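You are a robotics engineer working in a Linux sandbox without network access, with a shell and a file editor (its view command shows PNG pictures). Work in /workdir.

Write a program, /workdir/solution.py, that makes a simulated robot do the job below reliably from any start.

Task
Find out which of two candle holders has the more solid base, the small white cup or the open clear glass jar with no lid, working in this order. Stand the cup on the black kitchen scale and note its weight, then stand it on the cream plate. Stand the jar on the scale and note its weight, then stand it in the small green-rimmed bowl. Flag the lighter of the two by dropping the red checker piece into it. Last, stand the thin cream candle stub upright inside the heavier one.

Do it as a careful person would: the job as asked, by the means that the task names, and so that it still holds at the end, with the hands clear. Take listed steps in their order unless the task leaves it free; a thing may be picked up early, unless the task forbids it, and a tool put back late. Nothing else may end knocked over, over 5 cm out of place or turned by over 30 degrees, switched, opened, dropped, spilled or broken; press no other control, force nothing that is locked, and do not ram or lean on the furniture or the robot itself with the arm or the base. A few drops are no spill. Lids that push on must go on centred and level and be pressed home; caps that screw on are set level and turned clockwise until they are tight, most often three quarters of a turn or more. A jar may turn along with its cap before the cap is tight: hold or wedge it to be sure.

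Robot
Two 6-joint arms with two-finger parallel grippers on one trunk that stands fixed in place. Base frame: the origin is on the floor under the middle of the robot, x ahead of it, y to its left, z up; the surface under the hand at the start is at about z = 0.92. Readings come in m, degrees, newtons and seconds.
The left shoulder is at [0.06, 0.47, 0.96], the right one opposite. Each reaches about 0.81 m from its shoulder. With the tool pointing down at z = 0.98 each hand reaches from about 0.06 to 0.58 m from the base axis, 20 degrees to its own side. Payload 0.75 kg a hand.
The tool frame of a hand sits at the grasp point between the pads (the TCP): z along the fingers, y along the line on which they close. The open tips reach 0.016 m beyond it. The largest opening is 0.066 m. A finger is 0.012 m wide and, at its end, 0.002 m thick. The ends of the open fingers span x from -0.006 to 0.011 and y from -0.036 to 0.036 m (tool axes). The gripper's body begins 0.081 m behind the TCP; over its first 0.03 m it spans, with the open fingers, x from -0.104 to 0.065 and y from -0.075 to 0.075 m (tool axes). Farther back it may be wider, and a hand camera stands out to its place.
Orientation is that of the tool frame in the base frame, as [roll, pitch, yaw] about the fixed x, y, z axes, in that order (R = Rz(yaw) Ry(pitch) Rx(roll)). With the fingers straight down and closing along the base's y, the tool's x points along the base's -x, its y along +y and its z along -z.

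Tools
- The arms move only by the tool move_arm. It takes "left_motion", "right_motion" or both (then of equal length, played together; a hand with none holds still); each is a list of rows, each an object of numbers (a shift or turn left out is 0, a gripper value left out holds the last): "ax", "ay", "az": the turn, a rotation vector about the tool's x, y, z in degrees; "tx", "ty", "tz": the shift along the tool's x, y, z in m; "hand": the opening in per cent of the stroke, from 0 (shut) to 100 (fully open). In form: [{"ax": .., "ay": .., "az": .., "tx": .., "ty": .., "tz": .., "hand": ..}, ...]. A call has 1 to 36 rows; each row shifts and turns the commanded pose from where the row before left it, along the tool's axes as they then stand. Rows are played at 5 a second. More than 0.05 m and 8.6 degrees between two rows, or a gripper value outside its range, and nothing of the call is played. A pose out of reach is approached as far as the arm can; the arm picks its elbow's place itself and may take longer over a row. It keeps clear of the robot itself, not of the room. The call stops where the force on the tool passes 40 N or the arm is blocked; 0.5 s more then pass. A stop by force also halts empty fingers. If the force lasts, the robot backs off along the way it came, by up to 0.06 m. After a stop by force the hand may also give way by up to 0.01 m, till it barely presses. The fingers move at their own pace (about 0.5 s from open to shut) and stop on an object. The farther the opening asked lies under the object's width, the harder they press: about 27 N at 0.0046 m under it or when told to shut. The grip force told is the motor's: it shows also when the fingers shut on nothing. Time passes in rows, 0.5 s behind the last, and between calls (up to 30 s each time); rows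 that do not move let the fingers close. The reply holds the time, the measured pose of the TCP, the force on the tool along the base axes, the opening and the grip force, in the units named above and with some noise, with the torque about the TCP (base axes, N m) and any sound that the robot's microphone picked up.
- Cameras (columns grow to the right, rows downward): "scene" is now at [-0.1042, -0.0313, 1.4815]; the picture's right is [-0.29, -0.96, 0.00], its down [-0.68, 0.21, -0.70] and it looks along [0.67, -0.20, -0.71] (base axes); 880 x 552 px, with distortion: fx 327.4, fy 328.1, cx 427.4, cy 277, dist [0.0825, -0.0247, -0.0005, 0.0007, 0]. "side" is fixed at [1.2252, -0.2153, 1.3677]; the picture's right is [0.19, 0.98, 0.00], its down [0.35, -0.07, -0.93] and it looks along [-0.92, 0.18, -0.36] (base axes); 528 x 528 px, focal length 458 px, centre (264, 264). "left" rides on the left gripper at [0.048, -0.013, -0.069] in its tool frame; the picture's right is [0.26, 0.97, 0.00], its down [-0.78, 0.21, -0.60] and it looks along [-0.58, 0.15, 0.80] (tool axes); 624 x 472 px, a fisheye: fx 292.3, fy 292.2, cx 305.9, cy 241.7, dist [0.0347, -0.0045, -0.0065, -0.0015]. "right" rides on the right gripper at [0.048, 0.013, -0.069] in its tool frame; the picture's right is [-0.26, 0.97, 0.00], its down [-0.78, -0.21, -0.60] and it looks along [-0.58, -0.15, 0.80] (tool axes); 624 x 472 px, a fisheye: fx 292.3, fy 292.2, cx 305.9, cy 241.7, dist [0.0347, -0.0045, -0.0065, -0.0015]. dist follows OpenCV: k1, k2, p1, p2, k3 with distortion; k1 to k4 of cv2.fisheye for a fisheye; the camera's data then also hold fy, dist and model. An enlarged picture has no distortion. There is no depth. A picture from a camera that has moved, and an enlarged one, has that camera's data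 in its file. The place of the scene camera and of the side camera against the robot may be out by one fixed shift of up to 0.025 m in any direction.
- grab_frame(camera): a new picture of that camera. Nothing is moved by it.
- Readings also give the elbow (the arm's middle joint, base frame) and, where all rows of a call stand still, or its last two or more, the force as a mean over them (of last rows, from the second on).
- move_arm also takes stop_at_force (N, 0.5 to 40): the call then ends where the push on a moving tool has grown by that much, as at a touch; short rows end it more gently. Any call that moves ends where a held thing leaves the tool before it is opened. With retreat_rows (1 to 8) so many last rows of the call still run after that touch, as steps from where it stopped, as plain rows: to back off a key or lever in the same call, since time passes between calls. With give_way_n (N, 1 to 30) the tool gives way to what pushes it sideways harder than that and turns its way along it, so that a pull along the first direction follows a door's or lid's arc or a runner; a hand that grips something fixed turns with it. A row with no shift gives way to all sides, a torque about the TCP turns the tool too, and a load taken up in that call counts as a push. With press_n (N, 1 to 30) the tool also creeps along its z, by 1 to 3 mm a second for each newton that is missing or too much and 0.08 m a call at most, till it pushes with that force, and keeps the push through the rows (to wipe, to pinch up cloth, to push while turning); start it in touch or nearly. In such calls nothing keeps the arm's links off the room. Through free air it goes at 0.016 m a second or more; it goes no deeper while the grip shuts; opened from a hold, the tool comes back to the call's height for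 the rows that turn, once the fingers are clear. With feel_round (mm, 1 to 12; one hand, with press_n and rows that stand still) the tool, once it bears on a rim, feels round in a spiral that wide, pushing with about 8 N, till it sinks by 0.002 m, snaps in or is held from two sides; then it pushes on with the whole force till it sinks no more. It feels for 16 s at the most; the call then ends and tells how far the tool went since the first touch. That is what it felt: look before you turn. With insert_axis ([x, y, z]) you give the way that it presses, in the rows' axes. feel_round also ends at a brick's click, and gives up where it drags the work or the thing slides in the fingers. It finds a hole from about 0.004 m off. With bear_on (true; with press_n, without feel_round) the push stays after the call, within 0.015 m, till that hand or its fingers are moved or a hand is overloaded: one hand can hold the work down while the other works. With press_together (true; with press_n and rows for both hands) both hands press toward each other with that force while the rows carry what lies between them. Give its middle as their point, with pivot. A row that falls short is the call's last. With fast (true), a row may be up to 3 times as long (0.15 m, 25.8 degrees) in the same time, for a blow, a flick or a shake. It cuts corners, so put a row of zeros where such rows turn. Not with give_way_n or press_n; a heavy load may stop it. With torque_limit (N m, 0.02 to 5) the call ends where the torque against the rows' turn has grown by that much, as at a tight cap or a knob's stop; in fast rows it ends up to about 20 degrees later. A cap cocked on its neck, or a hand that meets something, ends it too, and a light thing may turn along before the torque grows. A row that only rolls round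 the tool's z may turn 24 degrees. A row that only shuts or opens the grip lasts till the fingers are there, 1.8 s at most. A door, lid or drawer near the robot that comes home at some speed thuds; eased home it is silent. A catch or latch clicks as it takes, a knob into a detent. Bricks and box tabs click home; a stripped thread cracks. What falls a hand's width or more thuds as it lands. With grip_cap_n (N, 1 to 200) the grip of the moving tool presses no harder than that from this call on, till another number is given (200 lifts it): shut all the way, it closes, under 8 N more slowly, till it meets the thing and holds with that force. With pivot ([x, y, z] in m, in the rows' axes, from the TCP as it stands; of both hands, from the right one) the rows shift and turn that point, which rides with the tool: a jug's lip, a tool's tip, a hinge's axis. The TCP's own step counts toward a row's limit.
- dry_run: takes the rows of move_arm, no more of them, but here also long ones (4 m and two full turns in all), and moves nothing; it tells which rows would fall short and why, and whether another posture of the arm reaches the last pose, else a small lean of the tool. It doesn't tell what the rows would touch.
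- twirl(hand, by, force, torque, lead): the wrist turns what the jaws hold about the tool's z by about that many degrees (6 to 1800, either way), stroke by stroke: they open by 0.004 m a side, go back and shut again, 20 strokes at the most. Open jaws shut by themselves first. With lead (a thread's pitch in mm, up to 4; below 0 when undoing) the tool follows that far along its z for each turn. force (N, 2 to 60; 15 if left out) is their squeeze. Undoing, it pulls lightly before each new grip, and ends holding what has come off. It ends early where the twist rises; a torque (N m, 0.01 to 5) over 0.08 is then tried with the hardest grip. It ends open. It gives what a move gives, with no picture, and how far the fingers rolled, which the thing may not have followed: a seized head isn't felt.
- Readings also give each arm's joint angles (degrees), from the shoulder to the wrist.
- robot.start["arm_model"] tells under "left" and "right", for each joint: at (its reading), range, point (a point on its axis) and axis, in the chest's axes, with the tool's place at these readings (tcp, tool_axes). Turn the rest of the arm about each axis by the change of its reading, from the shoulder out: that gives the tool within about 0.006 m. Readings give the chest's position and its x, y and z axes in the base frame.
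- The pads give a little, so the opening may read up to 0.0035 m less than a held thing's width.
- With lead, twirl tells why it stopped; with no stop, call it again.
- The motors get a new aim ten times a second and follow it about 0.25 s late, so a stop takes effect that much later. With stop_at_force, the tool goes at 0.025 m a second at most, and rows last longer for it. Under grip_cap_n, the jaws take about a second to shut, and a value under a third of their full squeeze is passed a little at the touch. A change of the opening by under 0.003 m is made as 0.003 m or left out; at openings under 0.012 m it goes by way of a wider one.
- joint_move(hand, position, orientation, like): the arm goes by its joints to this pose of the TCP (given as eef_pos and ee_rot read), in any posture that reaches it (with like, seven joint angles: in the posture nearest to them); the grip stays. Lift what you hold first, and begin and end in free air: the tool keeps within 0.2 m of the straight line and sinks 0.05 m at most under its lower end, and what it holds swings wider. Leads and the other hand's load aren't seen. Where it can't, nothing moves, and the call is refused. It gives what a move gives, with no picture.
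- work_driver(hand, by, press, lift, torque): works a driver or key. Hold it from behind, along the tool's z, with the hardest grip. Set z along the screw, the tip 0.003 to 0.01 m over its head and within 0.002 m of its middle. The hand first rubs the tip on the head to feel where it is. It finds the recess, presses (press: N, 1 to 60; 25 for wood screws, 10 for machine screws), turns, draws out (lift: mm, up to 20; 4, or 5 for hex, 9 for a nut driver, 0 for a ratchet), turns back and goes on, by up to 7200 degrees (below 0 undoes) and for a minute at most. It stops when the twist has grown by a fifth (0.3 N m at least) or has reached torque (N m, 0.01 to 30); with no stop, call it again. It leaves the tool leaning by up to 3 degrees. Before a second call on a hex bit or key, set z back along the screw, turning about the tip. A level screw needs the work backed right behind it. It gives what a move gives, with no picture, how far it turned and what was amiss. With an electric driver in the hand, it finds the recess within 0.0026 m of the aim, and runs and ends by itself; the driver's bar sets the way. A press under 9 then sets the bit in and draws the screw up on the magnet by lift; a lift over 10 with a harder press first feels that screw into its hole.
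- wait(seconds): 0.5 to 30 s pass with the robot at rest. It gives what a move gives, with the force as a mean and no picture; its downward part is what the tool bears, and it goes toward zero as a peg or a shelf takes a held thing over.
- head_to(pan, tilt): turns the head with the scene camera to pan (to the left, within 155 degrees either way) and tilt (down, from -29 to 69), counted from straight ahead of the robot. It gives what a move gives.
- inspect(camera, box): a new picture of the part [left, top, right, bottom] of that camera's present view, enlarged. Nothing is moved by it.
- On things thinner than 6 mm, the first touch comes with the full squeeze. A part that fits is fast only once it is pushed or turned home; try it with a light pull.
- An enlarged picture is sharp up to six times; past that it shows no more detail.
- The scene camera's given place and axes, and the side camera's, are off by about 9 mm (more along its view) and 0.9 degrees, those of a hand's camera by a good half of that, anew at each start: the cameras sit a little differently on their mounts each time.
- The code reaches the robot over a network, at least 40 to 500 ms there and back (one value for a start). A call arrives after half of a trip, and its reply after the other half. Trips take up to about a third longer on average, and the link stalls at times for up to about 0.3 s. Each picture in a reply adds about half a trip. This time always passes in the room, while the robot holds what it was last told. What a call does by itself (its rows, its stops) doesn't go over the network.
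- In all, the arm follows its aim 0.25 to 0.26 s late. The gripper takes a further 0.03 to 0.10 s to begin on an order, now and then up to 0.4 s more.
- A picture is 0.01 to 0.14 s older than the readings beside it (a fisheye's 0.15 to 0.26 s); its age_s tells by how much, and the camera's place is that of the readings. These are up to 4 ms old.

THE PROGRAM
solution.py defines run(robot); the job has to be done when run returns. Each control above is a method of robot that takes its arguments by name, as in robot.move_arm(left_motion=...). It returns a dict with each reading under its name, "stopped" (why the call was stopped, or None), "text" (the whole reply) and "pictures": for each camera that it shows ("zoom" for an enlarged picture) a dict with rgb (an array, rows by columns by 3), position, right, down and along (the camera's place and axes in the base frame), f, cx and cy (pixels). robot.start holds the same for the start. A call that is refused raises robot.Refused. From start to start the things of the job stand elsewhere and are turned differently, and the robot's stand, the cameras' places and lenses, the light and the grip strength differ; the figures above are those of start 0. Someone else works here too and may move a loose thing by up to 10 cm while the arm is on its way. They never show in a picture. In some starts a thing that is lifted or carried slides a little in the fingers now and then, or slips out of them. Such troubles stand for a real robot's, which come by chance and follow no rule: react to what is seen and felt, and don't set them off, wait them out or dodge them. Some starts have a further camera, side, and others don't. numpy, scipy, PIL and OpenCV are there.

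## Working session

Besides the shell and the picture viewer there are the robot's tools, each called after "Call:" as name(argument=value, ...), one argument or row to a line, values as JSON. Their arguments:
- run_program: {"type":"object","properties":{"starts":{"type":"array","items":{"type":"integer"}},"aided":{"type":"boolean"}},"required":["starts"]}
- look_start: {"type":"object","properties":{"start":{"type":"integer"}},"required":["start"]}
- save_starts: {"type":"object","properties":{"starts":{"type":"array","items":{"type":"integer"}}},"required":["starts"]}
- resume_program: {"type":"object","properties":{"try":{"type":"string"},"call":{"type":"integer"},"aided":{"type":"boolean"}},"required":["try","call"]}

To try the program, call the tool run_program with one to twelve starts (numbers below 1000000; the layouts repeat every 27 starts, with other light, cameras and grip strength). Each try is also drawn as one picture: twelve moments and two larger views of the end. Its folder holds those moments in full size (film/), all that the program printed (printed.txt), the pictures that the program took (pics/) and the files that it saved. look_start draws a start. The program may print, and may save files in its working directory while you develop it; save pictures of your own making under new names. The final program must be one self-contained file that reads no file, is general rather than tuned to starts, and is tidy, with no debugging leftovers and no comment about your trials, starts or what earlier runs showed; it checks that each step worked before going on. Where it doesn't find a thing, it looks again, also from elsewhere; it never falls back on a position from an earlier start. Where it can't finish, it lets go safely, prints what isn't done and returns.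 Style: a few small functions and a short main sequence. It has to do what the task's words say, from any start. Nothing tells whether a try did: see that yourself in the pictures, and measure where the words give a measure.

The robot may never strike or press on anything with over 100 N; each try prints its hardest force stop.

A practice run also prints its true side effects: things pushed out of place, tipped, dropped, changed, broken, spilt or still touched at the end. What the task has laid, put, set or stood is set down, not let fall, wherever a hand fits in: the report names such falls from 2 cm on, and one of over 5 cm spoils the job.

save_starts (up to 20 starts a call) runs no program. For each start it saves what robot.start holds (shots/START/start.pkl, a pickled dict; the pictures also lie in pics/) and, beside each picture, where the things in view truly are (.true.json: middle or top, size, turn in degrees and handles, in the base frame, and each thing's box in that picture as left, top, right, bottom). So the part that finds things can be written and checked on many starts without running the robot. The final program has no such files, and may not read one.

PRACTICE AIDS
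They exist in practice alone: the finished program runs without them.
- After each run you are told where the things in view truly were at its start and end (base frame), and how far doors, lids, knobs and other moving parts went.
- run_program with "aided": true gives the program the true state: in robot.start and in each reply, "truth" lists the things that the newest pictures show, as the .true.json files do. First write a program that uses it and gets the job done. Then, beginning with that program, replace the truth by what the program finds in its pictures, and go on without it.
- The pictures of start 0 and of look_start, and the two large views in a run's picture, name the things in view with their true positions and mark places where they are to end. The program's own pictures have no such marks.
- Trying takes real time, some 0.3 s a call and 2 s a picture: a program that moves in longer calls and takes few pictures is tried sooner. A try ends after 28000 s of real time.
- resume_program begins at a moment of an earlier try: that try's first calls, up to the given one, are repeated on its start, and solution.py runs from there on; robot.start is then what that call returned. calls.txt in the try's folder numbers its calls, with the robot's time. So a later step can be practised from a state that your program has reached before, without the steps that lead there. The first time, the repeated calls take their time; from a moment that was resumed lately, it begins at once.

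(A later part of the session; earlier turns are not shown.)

```bash
cd /workdir; ls; ls dev; ls runs 2>/dev/null | tail -20; wc -l dev/main.py dev/main_v6.py
```

```text
debug.txt
dev
pics
runs
shots
solution.py
start0
view
aided.py
arm.py
brief.sh
cal.pkl
common.py
drop.py
ed.py
geo.py
glyphs.pkl
hand.py
hand2.py
hand3.py
main.py
main_v1.py
main_v2.py
main_v3.py
main_v4.py
main_v5.py
main_v6.py
mont.py
ov.py
rec.py
rec2.py
seg.sh
show.py
t_bias.py
t_carve.py
t_close.py
t_col.py
t_design.py
t_disp.py
t_egg.py
t_false.py
t_false2.py
t_fing.py
t_fing2.py
t_green.py
t_j.py
t_lag.py
t_level.py
t_looks.py
t_marg.py
t_ocr.py
t_path.py
t_plan.py
t_plan2.py
t_q.py
t_refit.py
t_scale.py
t_scene.py
t_shape.py
t_slide.py
tr.py
vision.py
why.sh
025_start31
025_start33
025_start35
026_start100
026_start101
026_start102
026_start103
026_start104
026_start105
026_start106
026_start107
026_start108
026_start109
026_start110
026_start111
027_start30
027_start31
027_start35
028_start30
028_start31
  987 dev/main.py
  921 dev/main_v6.py
 1908 total
```

```bash
cd /workdir; sed -n 1,520p dev/main.py
```

```text
"""Weighs the cup and the jar, flags the lighter with the checker and stands the candle in the heavier.

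Things are found by fitting their outlines to the edges in a picture: roughly with the head's
camera, finely with the hand's. A thing's place is the middle of its top. Units: m and radians.
"""
from collections import namedtuple
from contextlib import suppress
from copy import copy
from dataclasses import dataclass
from itertools import product

import cv2
import numpy as np
from numpy.linalg import norm
from scipy import ndimage
from scipy.optimize import least_squares
from scipy.spatial.transform import Rotation

TABLE = 0.92
AREA_MIDDLE, AREA_HALF = np.array([0.49, -0.07, TABLE]), np.array([0.3, 0.5, 0])
UP = np.array([0.0, 0.0, 1.0])
LEVEL = Rotation.identity()
LEANS = Rotation.from_euler("ZY", [(yaw, lean) for yaw in range(0, 360, 60) for lean in (35, 85)], degrees=True)
ATTEMPTS = 6
CLEARANCE = 0.017
RNG = np.random.default_rng(0)
SHARES = np.linspace(0.04, 0.96, 12)
CIRCLE = np.c_[np.cos(2 * np.pi * SHARES), np.sin(2 * np.pi * SHARES), 0 * SHARES]
CUBE = np.array(list(product((-1, -0.5, 0, 0.5, 1), repeat=3)))

# For each joint: how far it sags, its play from friction, how far its reading may be off, and how
# far it is kept from the ends of its range.
SAG = np.radians([0, -1.6, -0.4, 0, -0.15, 0])
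PLAY = np.radians([0.11, 1.0, 0.4, 0.1, 0.18, 0.12])
DOUBT = np.radians([1.5, 0.7, 1.0, 3.0, 2.0, 3.0])
MARGINS = np.radians([10, 10, 10, 40, 10, 25])

# The swings and tilts of the hand from which it looks at the scale to calibrate its arm.
CALIBRATION_VIEWS = ((0, 0.7), (0.45, 0.8), (0.45, 0.95), (-0.45, 0.8), (-0.45, 0.95))

# In the tool frame: where the fingers nip, the camera, a finger's outline and corners, the hand.
NIP, CAMERA = np.array([0.0026, 0, 0.0135]), np.array([0.048, 0, -0.069])
FINGER_OUTLINE = np.array([[-0.0149, 0.0035, -0.0185], [-0.0022, 0, 0.0165], [0.0074, 0, 0.0165],
                           [0.0074, 0.0024, 0.0165], [0.0145, 0.0172, -0.0185]])
FINGER_CORNERS = np.array([[x, y, 0.0165 - back] for back in (0, 0.012, 0.025, 0.04, 0.06)
                           for x in (-0.0022 - 0.36 * back, 0.0074 + 0.25 * back)
                           for y in (0.1 * back, 0.0024 + 0.42 * back)])
HAND_BODY = np.array([[x, y, z] for x, half, z in ((0.064, 0.025, -0.068), (0.025, 0.075, -0.075),
                                                   (-0.025, 0.075, -0.075), (-0.104, 0.025, -0.081),
                                                   *((0.035, 0.035, -back) for back in (0.1, 0.13, 0.16, 0.19)))
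                      for y in np.linspace(-half, half, 7)])

GLYPHS = """
.+###+. ..##+.. .+###+. .+###+. ...+##. +#####+ .+###+. ####### .+###+. .+###+. .###+##
+##+##+ ####+.. +##+### +##+##+ ...###. +#++++. +##++#+ +++++## +##.+#+ ###+##+ ##+.+##
##+..## +.+#+.. ++...## ++...## ..####. +#+.... ##..... ....##. ##...## ##...## ##...##
##...## ..+#+.. ....+## ....##. .+#.##. +#####+ ##+##+. ...+#+. .##+##. ##...## ##...##
##...## ..+#+.. ...+##. ..+##+. .#+.##. +#+.+## ###+##+ ...##.. .#####. +##+### ##...##
##...## ..+#+.. ..##+.. ....+#+ ##..##. .....## ##...## ..##+.. +#+..## .+##+## +######
##+..## ..+#+.. .##+... ++...## ####### ++...## ##...## ..##... ##...## .....## ..+..##
+##+##+ ..###.. ###+++. ###+### ....##. ###+##+ +##+### .+##... +#+.+## +#++##. .#+.+#+
.+###+. ####### ####### .+###+. ....##. .+###+. .+###+. .+#+... .+###+. .+###+. .+###+."""

# Mixes of red, green and blue in which a thing stands out from what is around it.
PALE, CREAM, RED, DARK = (-0.4, 0, 1), (0.1, 0, 0.8), (0.6, -1, 0), (-0.4, 0, 0)

# A curve on a round thing, each value given for both ends. Its angle from the side that faces the
# camera is `graze` times the angle of the silhouette, plus `turn` if that end of the thing shows.
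# It is shifted outward in the picture by `swell`; `sign` tells whether the tint rises (1) or falls
# (-1) inward, or either (0).
Curve = namedtuple("Curve", "radius height graze turn swell sign", defaults=(0, 0, 0, 1))
# Where the fingers nip (ahead, aside, up from the top), their opening before and after in per
# cent, the least width that they read when they hold, and how much the grip is disliked.
Grip = namedtuple("Grip", "spot opening release least_width cost")
Fit = namedtuple("Fit", "match top rot")


class Setback(Exception):
    """A step did not work out."""


class Slip(Setback):
    """The fingers are empty when they should hold something."""


@dataclass(eq=False)
class Thing:
    """A round thing, or a box with rounded corners."""

    name: str
    height: float
    radius: float
    tint: tuple = DARK
    least_by_head: float = 0.3  # the match from which on it counts as seen
    least_by_hand: float = 0.3
    curves: list = ()
    core: tuple = (0, 0)  # half the length and width of a box
    floor: float = 0  # height of the surface on which it takes other things
    mouth: float = 0  # radius within which it takes them
    grips: list = ()
    handle: list = ()  # points along it, from the top
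    clear: bool = False
    lookalike: "Thing" = None
    top: np.ndarray = None
    rot: Rotation = LEVEL
    under: "Thing" = None
    dropped: bool = False

    @property
    def leans(self):
        return slant(self.rot)[1] > 0.1

    @property
    def tall(self):
        return self.height > self.radius

    @property
    def middle(self):
        return self.top - self.rot.apply(UP * self.height / 2)

    def spot(self, points):
        return self.top + np.reshape(points, (-1, 3)) @ self.rot.as_matrix().T

    def seat(self):
        """The point on which another thing is to stand."""
        return self.top + UP * (self.floor - self.height)

    def rims(self):
        return self.spot([CIRCLE * self.radius - UP * down for down in (0, self.height)])

    def distance(self, points, hollow=False):
        """How far points are from the body, solid or with a cone-shaped hollow; negative inside it."""
        local = (points - self.top) @ self.rot.as_matrix()
        out, up = norm(np.maximum(abs(local[..., :2]) - self.core, 0), axis=-1), local[..., 2] + self.height
        outside = np.maximum(out - self.radius, abs(up - self.height / 2) - self.height / 2)
        wall = np.arctan2(self.height - self.floor, self.radius - self.mouth)
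        inside = np.minimum(up - self.floor, (up - self.floor) * np.cos(wall) + (self.mouth - out) * np.sin(wall))
        return np.maximum(outside, inside) if hollow else outside

    def is_beneath(self, point):
        return self.mouth > 0 and not self.leans and self.distance(np.r_[point[:2], self.top[2] - 0.005]) < 0

    def outline(self, x, y, z):
        """Points by view, curve and point, seen from these places; their swell and sign.

        A curve that is out of sight shrinks to a point.
        """
        ends = np.array([[np.broadcast_to(value, 2) for value in curve] for curve in self.curves])
        radius, height, graze, turn, swell, sign = (ends[..., :1] + np.diff(ends) * SHARES).swapaxes(0, 1)
        silhouette = np.arccos(np.minimum(radius / np.hypot(x, y), 0.6))
        facing = np.where(height > self.height / 2, z, -z - self.height) > 0.002
        angle = np.arctan2(y, x) + graze * silhouette + turn * (self.clear | facing)
        return radius * np.exp(1j * np.float32(angle)), height - self.height, swell, sign


class Scale(Thing):
    """A flat slab with a display near its front edge."""

    PAN, DISPLAY, DISPLAY_HALF = 0.018, -0.086, (0.0126, 0.0303)

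    def seat(self):
        return self.spot([self.PAN, 0, 0])[0]

    def outline(self, x, y, z):
        """The display, and those edges of the slab that do not show its side and shadow."""
        normals = 1j ** np.arange(4)[:, None]
        square = normals * (1 + 1.7j * (SHARES - 0.5))
        slab, display = (square.real * a + 1j * square.imag * b for a, b in (self.core, self.DISPLAY_HALF))
        sharp = x * normals.real + y * normals.imag < 0.15
        edges = np.concatenate(np.broadcast_arrays(slab * sharp, display + self.DISPLAY), axis=1)
        return edges, 0, 0, np.repeat([[1], [-1]], 4, axis=0)


def ring(radius, height, sign, swell=0):
    return [Curve(radius, height, 0, half, swell, sign) for half in ((-np.pi, 0), (0, np.pi))]


def drum(radii, heights):
    """The outer edge of the base, one side, the outer edge of the top and the other side."""
    return [Curve(radii[0], heights[0], (-1, 1), (0, -2 * np.pi)), Curve(radii, heights, 1),
            Curve(radii[1], heights[1], (1, -1), (0, 2 * np.pi)), Curve(radii[::-1], heights[::-1], -1)]


def describe_things():
    beads = [curve for height in (0.0875, 0.0823, 0.0775, 0.002) for sign in (1, -1)
             for curve in ring(0.028, height, sign, 0.0014 * sign)]
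    wick = [Curve(0, (0.063, 0.069), swell=0.0007 * sign, sign=-sign) for sign in (1, -1)]
    astride = [Grip((-short, 0, -depth), 100, 100, 0.054, cost)
               for short, depth, cost in ((0, 0.022, 0), (0, 0.012, 0.25), (0.007, 0.008, 1))]
    handle = [[0.045, 0, -0.011], [0.058, 0, -0.014], [0.065, 0, -0.025], [0.058, 0, -0.039]]
    scale = Scale("scale", 0.018, 0.002, core=(0.11, 0.085), floor=0.018, mouth=0.07)
    plate = Thing("plate", 0.024, 0.1, PALE, 0.33, 0.25, ring(0.099, 0.022, 1), floor=0.005, mouth=0.06)
    bowl = Thing("bowl", 0.045, 0.061, CREAM, 0.25, 0.26, ring(0.057, 0.045, 1) + ring(0.061, 0.044, 0),
                 floor=0.007, mouth=0.055)
    cup = Thing("cup", 0.058, 0.0312, PALE, 0.33, 0.29, drum((0.0297, 0.0312), (0, 0.058)) + ring(0.0272, 0.058, -1),
                floor=0.006, mouth=0.0272, grips=astride, handle=handle, lookalike=bowl)
    jar = Thing("jar", 0.089, 0.034, PALE, 0.14, 0.2, beads, floor=0.004, mouth=0.0245,
                grips=[Grip((0, 0, -0.012), 100, 100, 0.048, 0)], clear=True, lookalike=cup)
    checker = Thing("checker", 0.009, 0.015, RED, 0.33, 0.22, drum((0.0146, 0.0146), (0.001, 0.0075))[::2],
                    grips=[Grip((0, 0, -0.0035), 75, 53, 0.023, 0)])
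    candle = Thing("candle", 0.063, 0.0093, PALE, 0.3, 0.27,
                   drum((0.009, 0.009), (0, 0.0625)) + [Curve(0.0088, 0.063, (-1, 1), sign=0)] + wick,
                   grips=[Grip((0, 0, -0.019), opening, 42, 0.013, cost) for opening, cost in ((70, 0), (42, 0.6))])
    return [scale, plate, bowl, cup, jar, checker, candle]


def heading(yaw):
    return Rotation.from_rotvec(UP * yaw)


def pointing(yaw, tilt):
    """The tool leaning from straight down toward the yaw, its fingers closing level."""
    return Rotation.from_euler("ZY", [yaw, np.pi - tilt])


def slant(rot):
    """Toward which yaw a turned thing leans, and how far."""
    x, y, z = rot.apply(UP)
    return np.arctan2(y, x), np.arctan2(np.hypot(x, y), z)


def way_out(rot, flatness=1.0):
    """The line along which a hand comes and goes: square to that of the fingers, a unit high."""
    _, aside, along = rot.as_matrix().T
    way = UP - flatness * along * [1, 1, 0] / max(-along[2] - 0.1, 0.6)
    way -= aside * (aside @ way)
    return way / max(way[2], 0.5)


def hover(pos, rot, least=0.08):
    """The point on the way out at which the hand is above all that stands on the table."""
    return pos + way_out(rot) * max(least, TABLE + 0.15 - pos[2])


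def fingers(width):
    return [(FINGER_CORNERS + [0, width / 2, 0]) * [1, side, 1] for side in (1, -1)]


def search(score, spread, tries):
    """Differential evolution for the best score within plus or minus the spread."""
    pool = RNG.uniform(-1, 1, (tries, len(spread))) * spread
    marks = np.concatenate([score(part) for part in np.array_split(pool, tries // 500)])
    best = np.argsort(-marks)[:120]
    pool, marks = pool[best], marks[best]
    for _ in range(90):
        leaders = pool[RNG.choice(np.argsort(-marks)[:20], len(pool))]
        step = leaders - pool + RNG.permutation(pool) - RNG.permutation(pool)
        trial = np.clip(pool + RNG.uniform(0.1, 0.9, (len(pool), 1)) * step, -spread, spread)
        fresh = score(trial)
        better = fresh > marks
        pool[better], marks[better] = trial[better], fresh[better]
    return pool[marks.argmax()], marks.max()


def favour(likely, other, factor):
    """The likely fit, unless the other one is better by that factor."""
    return other if other.match > factor * likely.match else likely


class View:
    """A picture with its camera. Colours are judged against the wood of the table."""

    def __init__(self, picture):
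        self.picture = picture
        self.eye = np.array(picture["position"])
        self.axes = np.array([picture[key] for key in ("right", "down", "along")])
        rgb = np.float32(picture["rgb"]) + 1
        warmth = rgb[..., 1] - rgb[..., 2]
        wood = np.median(rgb[warmth >= np.percentile(warmth, 88)], axis=0)
        red, green, blue = cv2.split(cv2.GaussianBlur(rgb / wood, None, 1) + 0.05)
        self.colour = rgb / wood[0]
        self.redder = np.clip((0.92 - green / red) / 0.15, 0, 1)
        self.greyer = np.clip((blue / red - 1.15) / 0.35, 0, 1)

    def project(self, points):
        """Pixels as complex numbers: column + 1j * row."""
        lens = self.picture
        fisheye = lens.get("model") == "fisheye"
        x, y, z = np.tensordot(np.float32(self.axes), np.float32(points - self.eye), (1, -1))
        off = np.hypot(x, y) + 1e-9
        slope = np.arctan2(off, z) if fisheye else off / np.maximum(z, 0.01)
        terms = np.float32([1, *lens.get("dist", [])[:4 if fisheye else 2]])
        gain = slope * np.polyval(terms[::-1], slope ** 2) / off
        return lens["cx"] + lens["f"] * gain * x + 1j * (lens["cy"] + lens.get("fy", lens["f"]) * gain * y)

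    @staticmethod
    def sample(image, pixels):
        return cv2.remap(image, np.float32(pixels.real), np.float32(pixels.imag), cv2.INTER_LINEAR)

    def without(self, points):
        """The same view, disregarding the part that the points span."""
        view, pixels = copy(self), self.project(points)
        hull = cv2.convexHull(np.int32(np.c_[pixels.real, pixels.imag]))
        view.greyer = cv2.polylines(cv2.fillConvexPoly(self.greyer.copy(), hull, 0), [hull], True, 0, 14)
        return view

    def changes(self, earlier):
        """The few spots on the table that look most different from an earlier view."""
        change = np.float32(abs(cv2.GaussianBlur(self.colour - earlier.colour, None, 2)).max(-1) > 0.08)
        spots = AREA_MIDDLE + UP * 0.025 + np.mgrid[-1.1:1.1:0.01, -1.1:1.1:0.01, :1].T[0] * AREA_HALF
        amounts = self.sample(cv2.GaussianBlur(change, None, 0.025 * self.picture["f"]), self.project(spots))
        for _ in range(3):
            if amounts.max() > 0.04:
                spot = spots.reshape(-1, 3)[amounts.argmax()]
                amounts[norm(spots - spot, axis=-1) < 0.08] = 0
                yield spot

    def edges(self, tint):
        """Two fields of edge directions: the slope of the tint, and that of any colour, unsigned."""
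        down, right = np.gradient(cv2.GaussianBlur(self.colour, None, 1.2), axis=(0, 1))
        slope = right + 1j * down
        fields = (slope @ np.float32(tint), 0.01), ((slope ** 2).sum(-1), 0.015 ** 2)
        likely = cv2.dilate(self.redder if tint == RED else self.greyer, np.ones((9, 9)))
        sharp = np.dstack([likely * field / (cv2.dilate(abs(field), np.ones((7, 7))) + faint)
                           for field, faint in fields]).view(np.float32)
        return 0.75 * (sharp + cv2.GaussianBlur(sharp, None, 4))

    def match(self, edges, points, swell=0, sign=1):
        """How well each set of curves lies on the edges, up to about 1."""
        pixels = self.project(points)
        along = np.gradient(pixels, axis=-1)
        inward = -1j * along / (abs(along) + 1e-6)
        pixels = pixels - inward * swell * self.picture["f"] / norm(points[:, :, :1] - self.eye, axis=-1)
        seen = self.sample(edges, pixels.reshape(len(points), -1)).view(np.complex64).reshape(*pixels.shape, 2)
        return ((0.62 * sign * seen[..., 0] + 0.38 * seen[..., 1] * inward.conj()) * inward.conj()).real.mean((1, 2))

    def find(self, thing, top, shifts, turns=(0, 0, 0), rot=LEVEL, also=()):
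        """The thing's best pose within shifts and turns of a guess, along its axes and about its middle."""
        views, half = [(view, view.edges(thing.tint)) for view in (self, *also)], UP * thing.height / 2

        def place(poses):
            turned = Rotation.from_rotvec(poses[..., 3:])
            return top + rot.apply(poses[..., :3] + turned.apply(half) - half), rot * turned

        def score(poses):
            tops, rots = place(poses)
            tops, matrices, total = tops[:, None, None], rots.as_matrix()[:, None], 0
            for view, edges in views:
                flat, rise, swell, sign = thing.outline(*np.moveaxis((view.eye - tops) @ matrices, -1, 0))
                points = np.stack(np.broadcast_arrays(flat.real, flat.imag, rise), -1)
                total += view.match(edges, tops + points @ matrices.swapaxes(2, 3), swell, sign)
            return total / len(views)

        pose, match = search(score, np.r_[shifts, turns], 40000 if max(shifts) > 0.035 else 8000)
        return Fit(match, *place(pose))

    def at_height(self, point, height):
        """The point at that height on the same line of sight."""
        return self.eye + (point - self.eye) * (height - self.eye[2]) / (point[2] - self.eye[2])

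    def with_handle(self, thing):
        """The thing's turn, rolled about its axis to where its handle shows."""
        if not thing.handle:
            return thing.rot
        rots = [thing.rot * heading(turn) for turn in np.radians(np.arange(0, 360, 4))]
        arcs = np.array([thing.top + rot.apply(thing.handle) for rot in rots])
        paleness = self.sample(cv2.GaussianBlur(self.colour @ np.float32(PALE), None, 1.5), self.project(arcs))
        return rots[np.argmax(paleness.min(1) + 0.3 * paleness.mean(1))]

    def text(self, middle, rot):
        """The dark characters on a light display that lies level around the middle."""
        down, right = np.mgrid[-0.022:0.022:0.0002, -0.04:0.04:0.0002]
        points = middle - np.dstack([down, right, 0 * down]) @ rot.as_matrix().T
        grey = cv2.GaussianBlur(self.sample(self.picture["rgb"][..., 1], self.project(points)), None, 1.5)
        lit = cv2.threshold(grey, 0, 1, cv2.THRESH_OTSU)[1] > 0
        ink = ndimage.binary_fill_holes(lit) & ~lit
        boxes = sorted(ndimage.find_objects(ndimage.label(ink)[0]), key=lambda box: box[1].start)
        return "".join(character(ink[box]) for box in boxes if ink[box].sum() > 150)


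def character(ink):
    glyphs = np.array([[".+#".index(dot) / 2 for dot in row] for row in GLYPHS.split()]).reshape(9, -1, 7)
    dots = cv2.resize(np.float32(ink), (7, 9), interpolation=cv2.INTER_AREA)
    errors = ((glyphs - dots[:, None]) ** 2).mean((0, 2))
    return "0123456789g"[errors.argmin()] if errors.min() < 0.07 else "?"


class Joints:
    """An arm's geometry, in the terms of its own readings."""

    def __init__(self, start, side):
        model = start["arm_model"][side]
        chain = np.array([*model["point"][1::2], model["tcp"]])
        self.shoulder = chain[0] + start["chest position"]
        self.links = norm(np.diff(chain, axis=0), axis=1)
        self.ranges = np.radians(np.delete(model["range"], 2, 0)).T

    def pose(self, angles):
        upper, fore = Rotation.from_euler("ZY", [angles[:2], [angles[0], angles[1] + angles[2]]])
        tool = fore * Rotation.from_euler("ZYZ", angles[3:])
        return self.shoulder + self.links @ [link.apply(UP) for link in (upper, fore, tool)], tool

    def angles(self, pos, rot):
        upper, fore, tool = self.links
        wrist = pos - tool * rot.apply(UP) - self.shoulder
        yaw = np.arctan2(wrist[1], wrist[0])
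        elbow = np.arccos(np.clip((wrist @ wrist - upper ** 2 - fore ** 2) / (2 * upper * fore), -1, 1))
        lean = np.arctan2(norm(wrist[:2]), wrist[2]) - np.angle(upper + fore * np.exp(1j * elbow))
        hand = Rotation.from_euler("ZY", [yaw, lean + elbow]).inv() * rot
        return np.r_[yaw, lean, elbow, hand.as_euler("ZYZ")]

    def span(self, angles):
        """How far the wrist is from the upright axis of the shoulder."""
        return self.links[:2] @ np.sin(np.cumsum(angles[1:3]))

    def strain(self, angles):
        """Grows as the hand turns aside and as the arm nears a singular posture or a joint's end."""
        beyond = abs(angles - np.clip(angles, self.ranges[0] + MARGINS, self.ranges[1] - MARGINS))
        singular = np.maximum([1 - angles[2], 0.28 - angles[4], 0.14 - self.span(angles)], 0)
        aside = np.arccos(np.clip(Rotation.from_euler("ZYZ", angles[3:]).as_matrix()[1, 1], -1, 1))
        return singular ** 2 @ [10, 100, 2000] + 0.4 * aside + 20 * beyond.sum()

    def slack(self, angles):
        """Sag and play of each joint; the shoulder's grow with the reach."""
        lever = np.array([1, self.span(angles) / 0.45, 1, 1, 1, 1])
        return lever * SAG, (0.25 + 0.75 * abs(lever)) * PLAY

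    def aim(self, angles, drag):
        """What to command for the joints to rest at the angles, coming from the side told by drag."""
        sag, play = self.slack(angles)
        return angles + sag + play * drag


class Arm:
    """An arm and its camera. Its poses are the readings corrected by what that camera has shown."""

    def __init__(self, robot, side):
        self.robot, self.side, self.joints = robot, side, Joints(robot.start, side)
        self.reply, self.drag, self.least_width = robot.start, np.zeros(6), None
        self.bias, self.offset, self.camera_shift = np.zeros(6), np.zeros(3), np.zeros(3)

    @property
    def reading(self):
        turns = self.reply[self.side + "_ee_rot"]
        return np.array(self.reply[self.side + "_eef_pos"]), Rotation.from_euler("xyz", turns, degrees=True)

    @property
    def posture(self):
        return self.joints.angles(*self.reading)

    @property
    def pos(self):
        return self.pose(self.posture)[0]

    @property
    def rot(self):
        return self.pose(self.posture)[1]

    @property
    def width(self):
        return self.reply[self.side + "_grip_width"]

    def pose(self, angles):
        pos, rot = self.joints.pose(angles + self.bias)
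        return pos + self.offset, rot

    def angles(self, pos, rot):
        return self.joints.angles(pos - self.offset, rot) - self.bias

    def bearing(self, point):
        x, y, _ = point - self.offset - self.joints.shoulder
        return np.arctan2(y, x)

    def play(self, rows, **options):
        """Plays the rows and makes sure that what is to be held is between the fingers."""
        try:
            self.reply = self.robot.move_arm(**{self.side + "_motion": rows + [{"tx": 0}]}, **options)
        except self.robot.Refused as refusal:
            raise Setback(f"a move was refused ({refusal})") from refusal
        if self.least_width and self.width < self.least_width:
            self.least_width = None
            raise Slip(f"the {self.side} hand has lost its hold")

    def grip(self, opening, least_width=None, newtons=200):
        self.least_width = least_width
        self.play([{"hand": opening}], grip_cap_n=newtons)

    def course(self, from_pos, from_rot, to_pos, to_rot, count):
        """Poses along a straight line, on which the hand turns as evenly moved joints would turn it."""
        postures = np.linspace(self.angles(from_pos, from_rot), self.angles(to_pos, to_rot), count)
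        return [(pos, self.pose(angles)[1]) for pos, angles in zip(np.linspace(from_pos, to_pos, count), postures)]

    def move(self, pos, rot, speed=0.1):
        """One straight move that allows for sag and friction."""
        rots = Rotation.concatenate([turned for _, turned in self.course(self.pos, self.rot, pos, rot, 13)])
        turn = 12 * (rots[:-1].inv() * rots[1:]).magnitude().max()
        count = min(36, 2 + int(max(5 * norm(pos - self.pos) / speed, turn / 0.08)))
        postures = [self.angles(*pose) for pose in self.course(self.pos, self.rot, pos, rot, count)]
        drag, aim, rows = self.drag, self.joints.aim(postures[0], self.drag), []
        for before, angles in zip(postures, postures[1:]):
            from_pos, from_rot = self.joints.pose(aim)
            drag = np.clip(drag + (angles - before) / 0.001, -1, 1)
            aim = self.joints.aim(angles, drag)
            to_pos, to_rot = self.joints.pose(aim)
            step = np.r_[from_rot.inv().apply(to_pos - from_pos), (from_rot.inv() * to_rot).as_rotvec(degrees=True)]
            rows.append(dict(zip(("tx", "ty", "tz", "ax", "ay", "az"), step.tolist())))
        try:
            self.play(rows)
        finally:
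            sag, play = self.joints.slack(self.posture)
            self.drag = -sag / play if self.reply["stopped"] else np.clip((aim - self.posture - sag) / play, -1, 1)

    def ease(self, push):
        """Takes back a part of the command that the hand has not followed."""
        step = np.clip(self.rot.inv().apply(-push) / 3, -0.015, 0.015)
        self.play([dict(zip(("tx", "ty", "tz"), step.tolist()))] * 3)

    def reach(self, pos, rot, speed=0.05, tolerance=0.002):
        """Moves to the pose and corrects what is left, most finely along the line of the fingers."""
        self.move(pos, rot, speed)
        aside, pushed, allowed = rot.apply([0, 1, 0]), 0, 0.009 + 2 * tolerance
        for corrections_left in range(4, -1, -1):
            left = pos - self.pos
            pushed = 0 * left if self.reply["stopped"] or "out of reach" in self.reply["text"] else pushed + left
            if norm(left) > allowed:
                self.ease(pushed)
                raise Setback(f"the {self.side} hand is held up on its way")
            across = aside * (aside @ left)
            step = across * (norm(across) > tolerance / 3) + (left - across) * (norm(left - across) > tolerance)
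            if not (step.any() and corrections_left):
```

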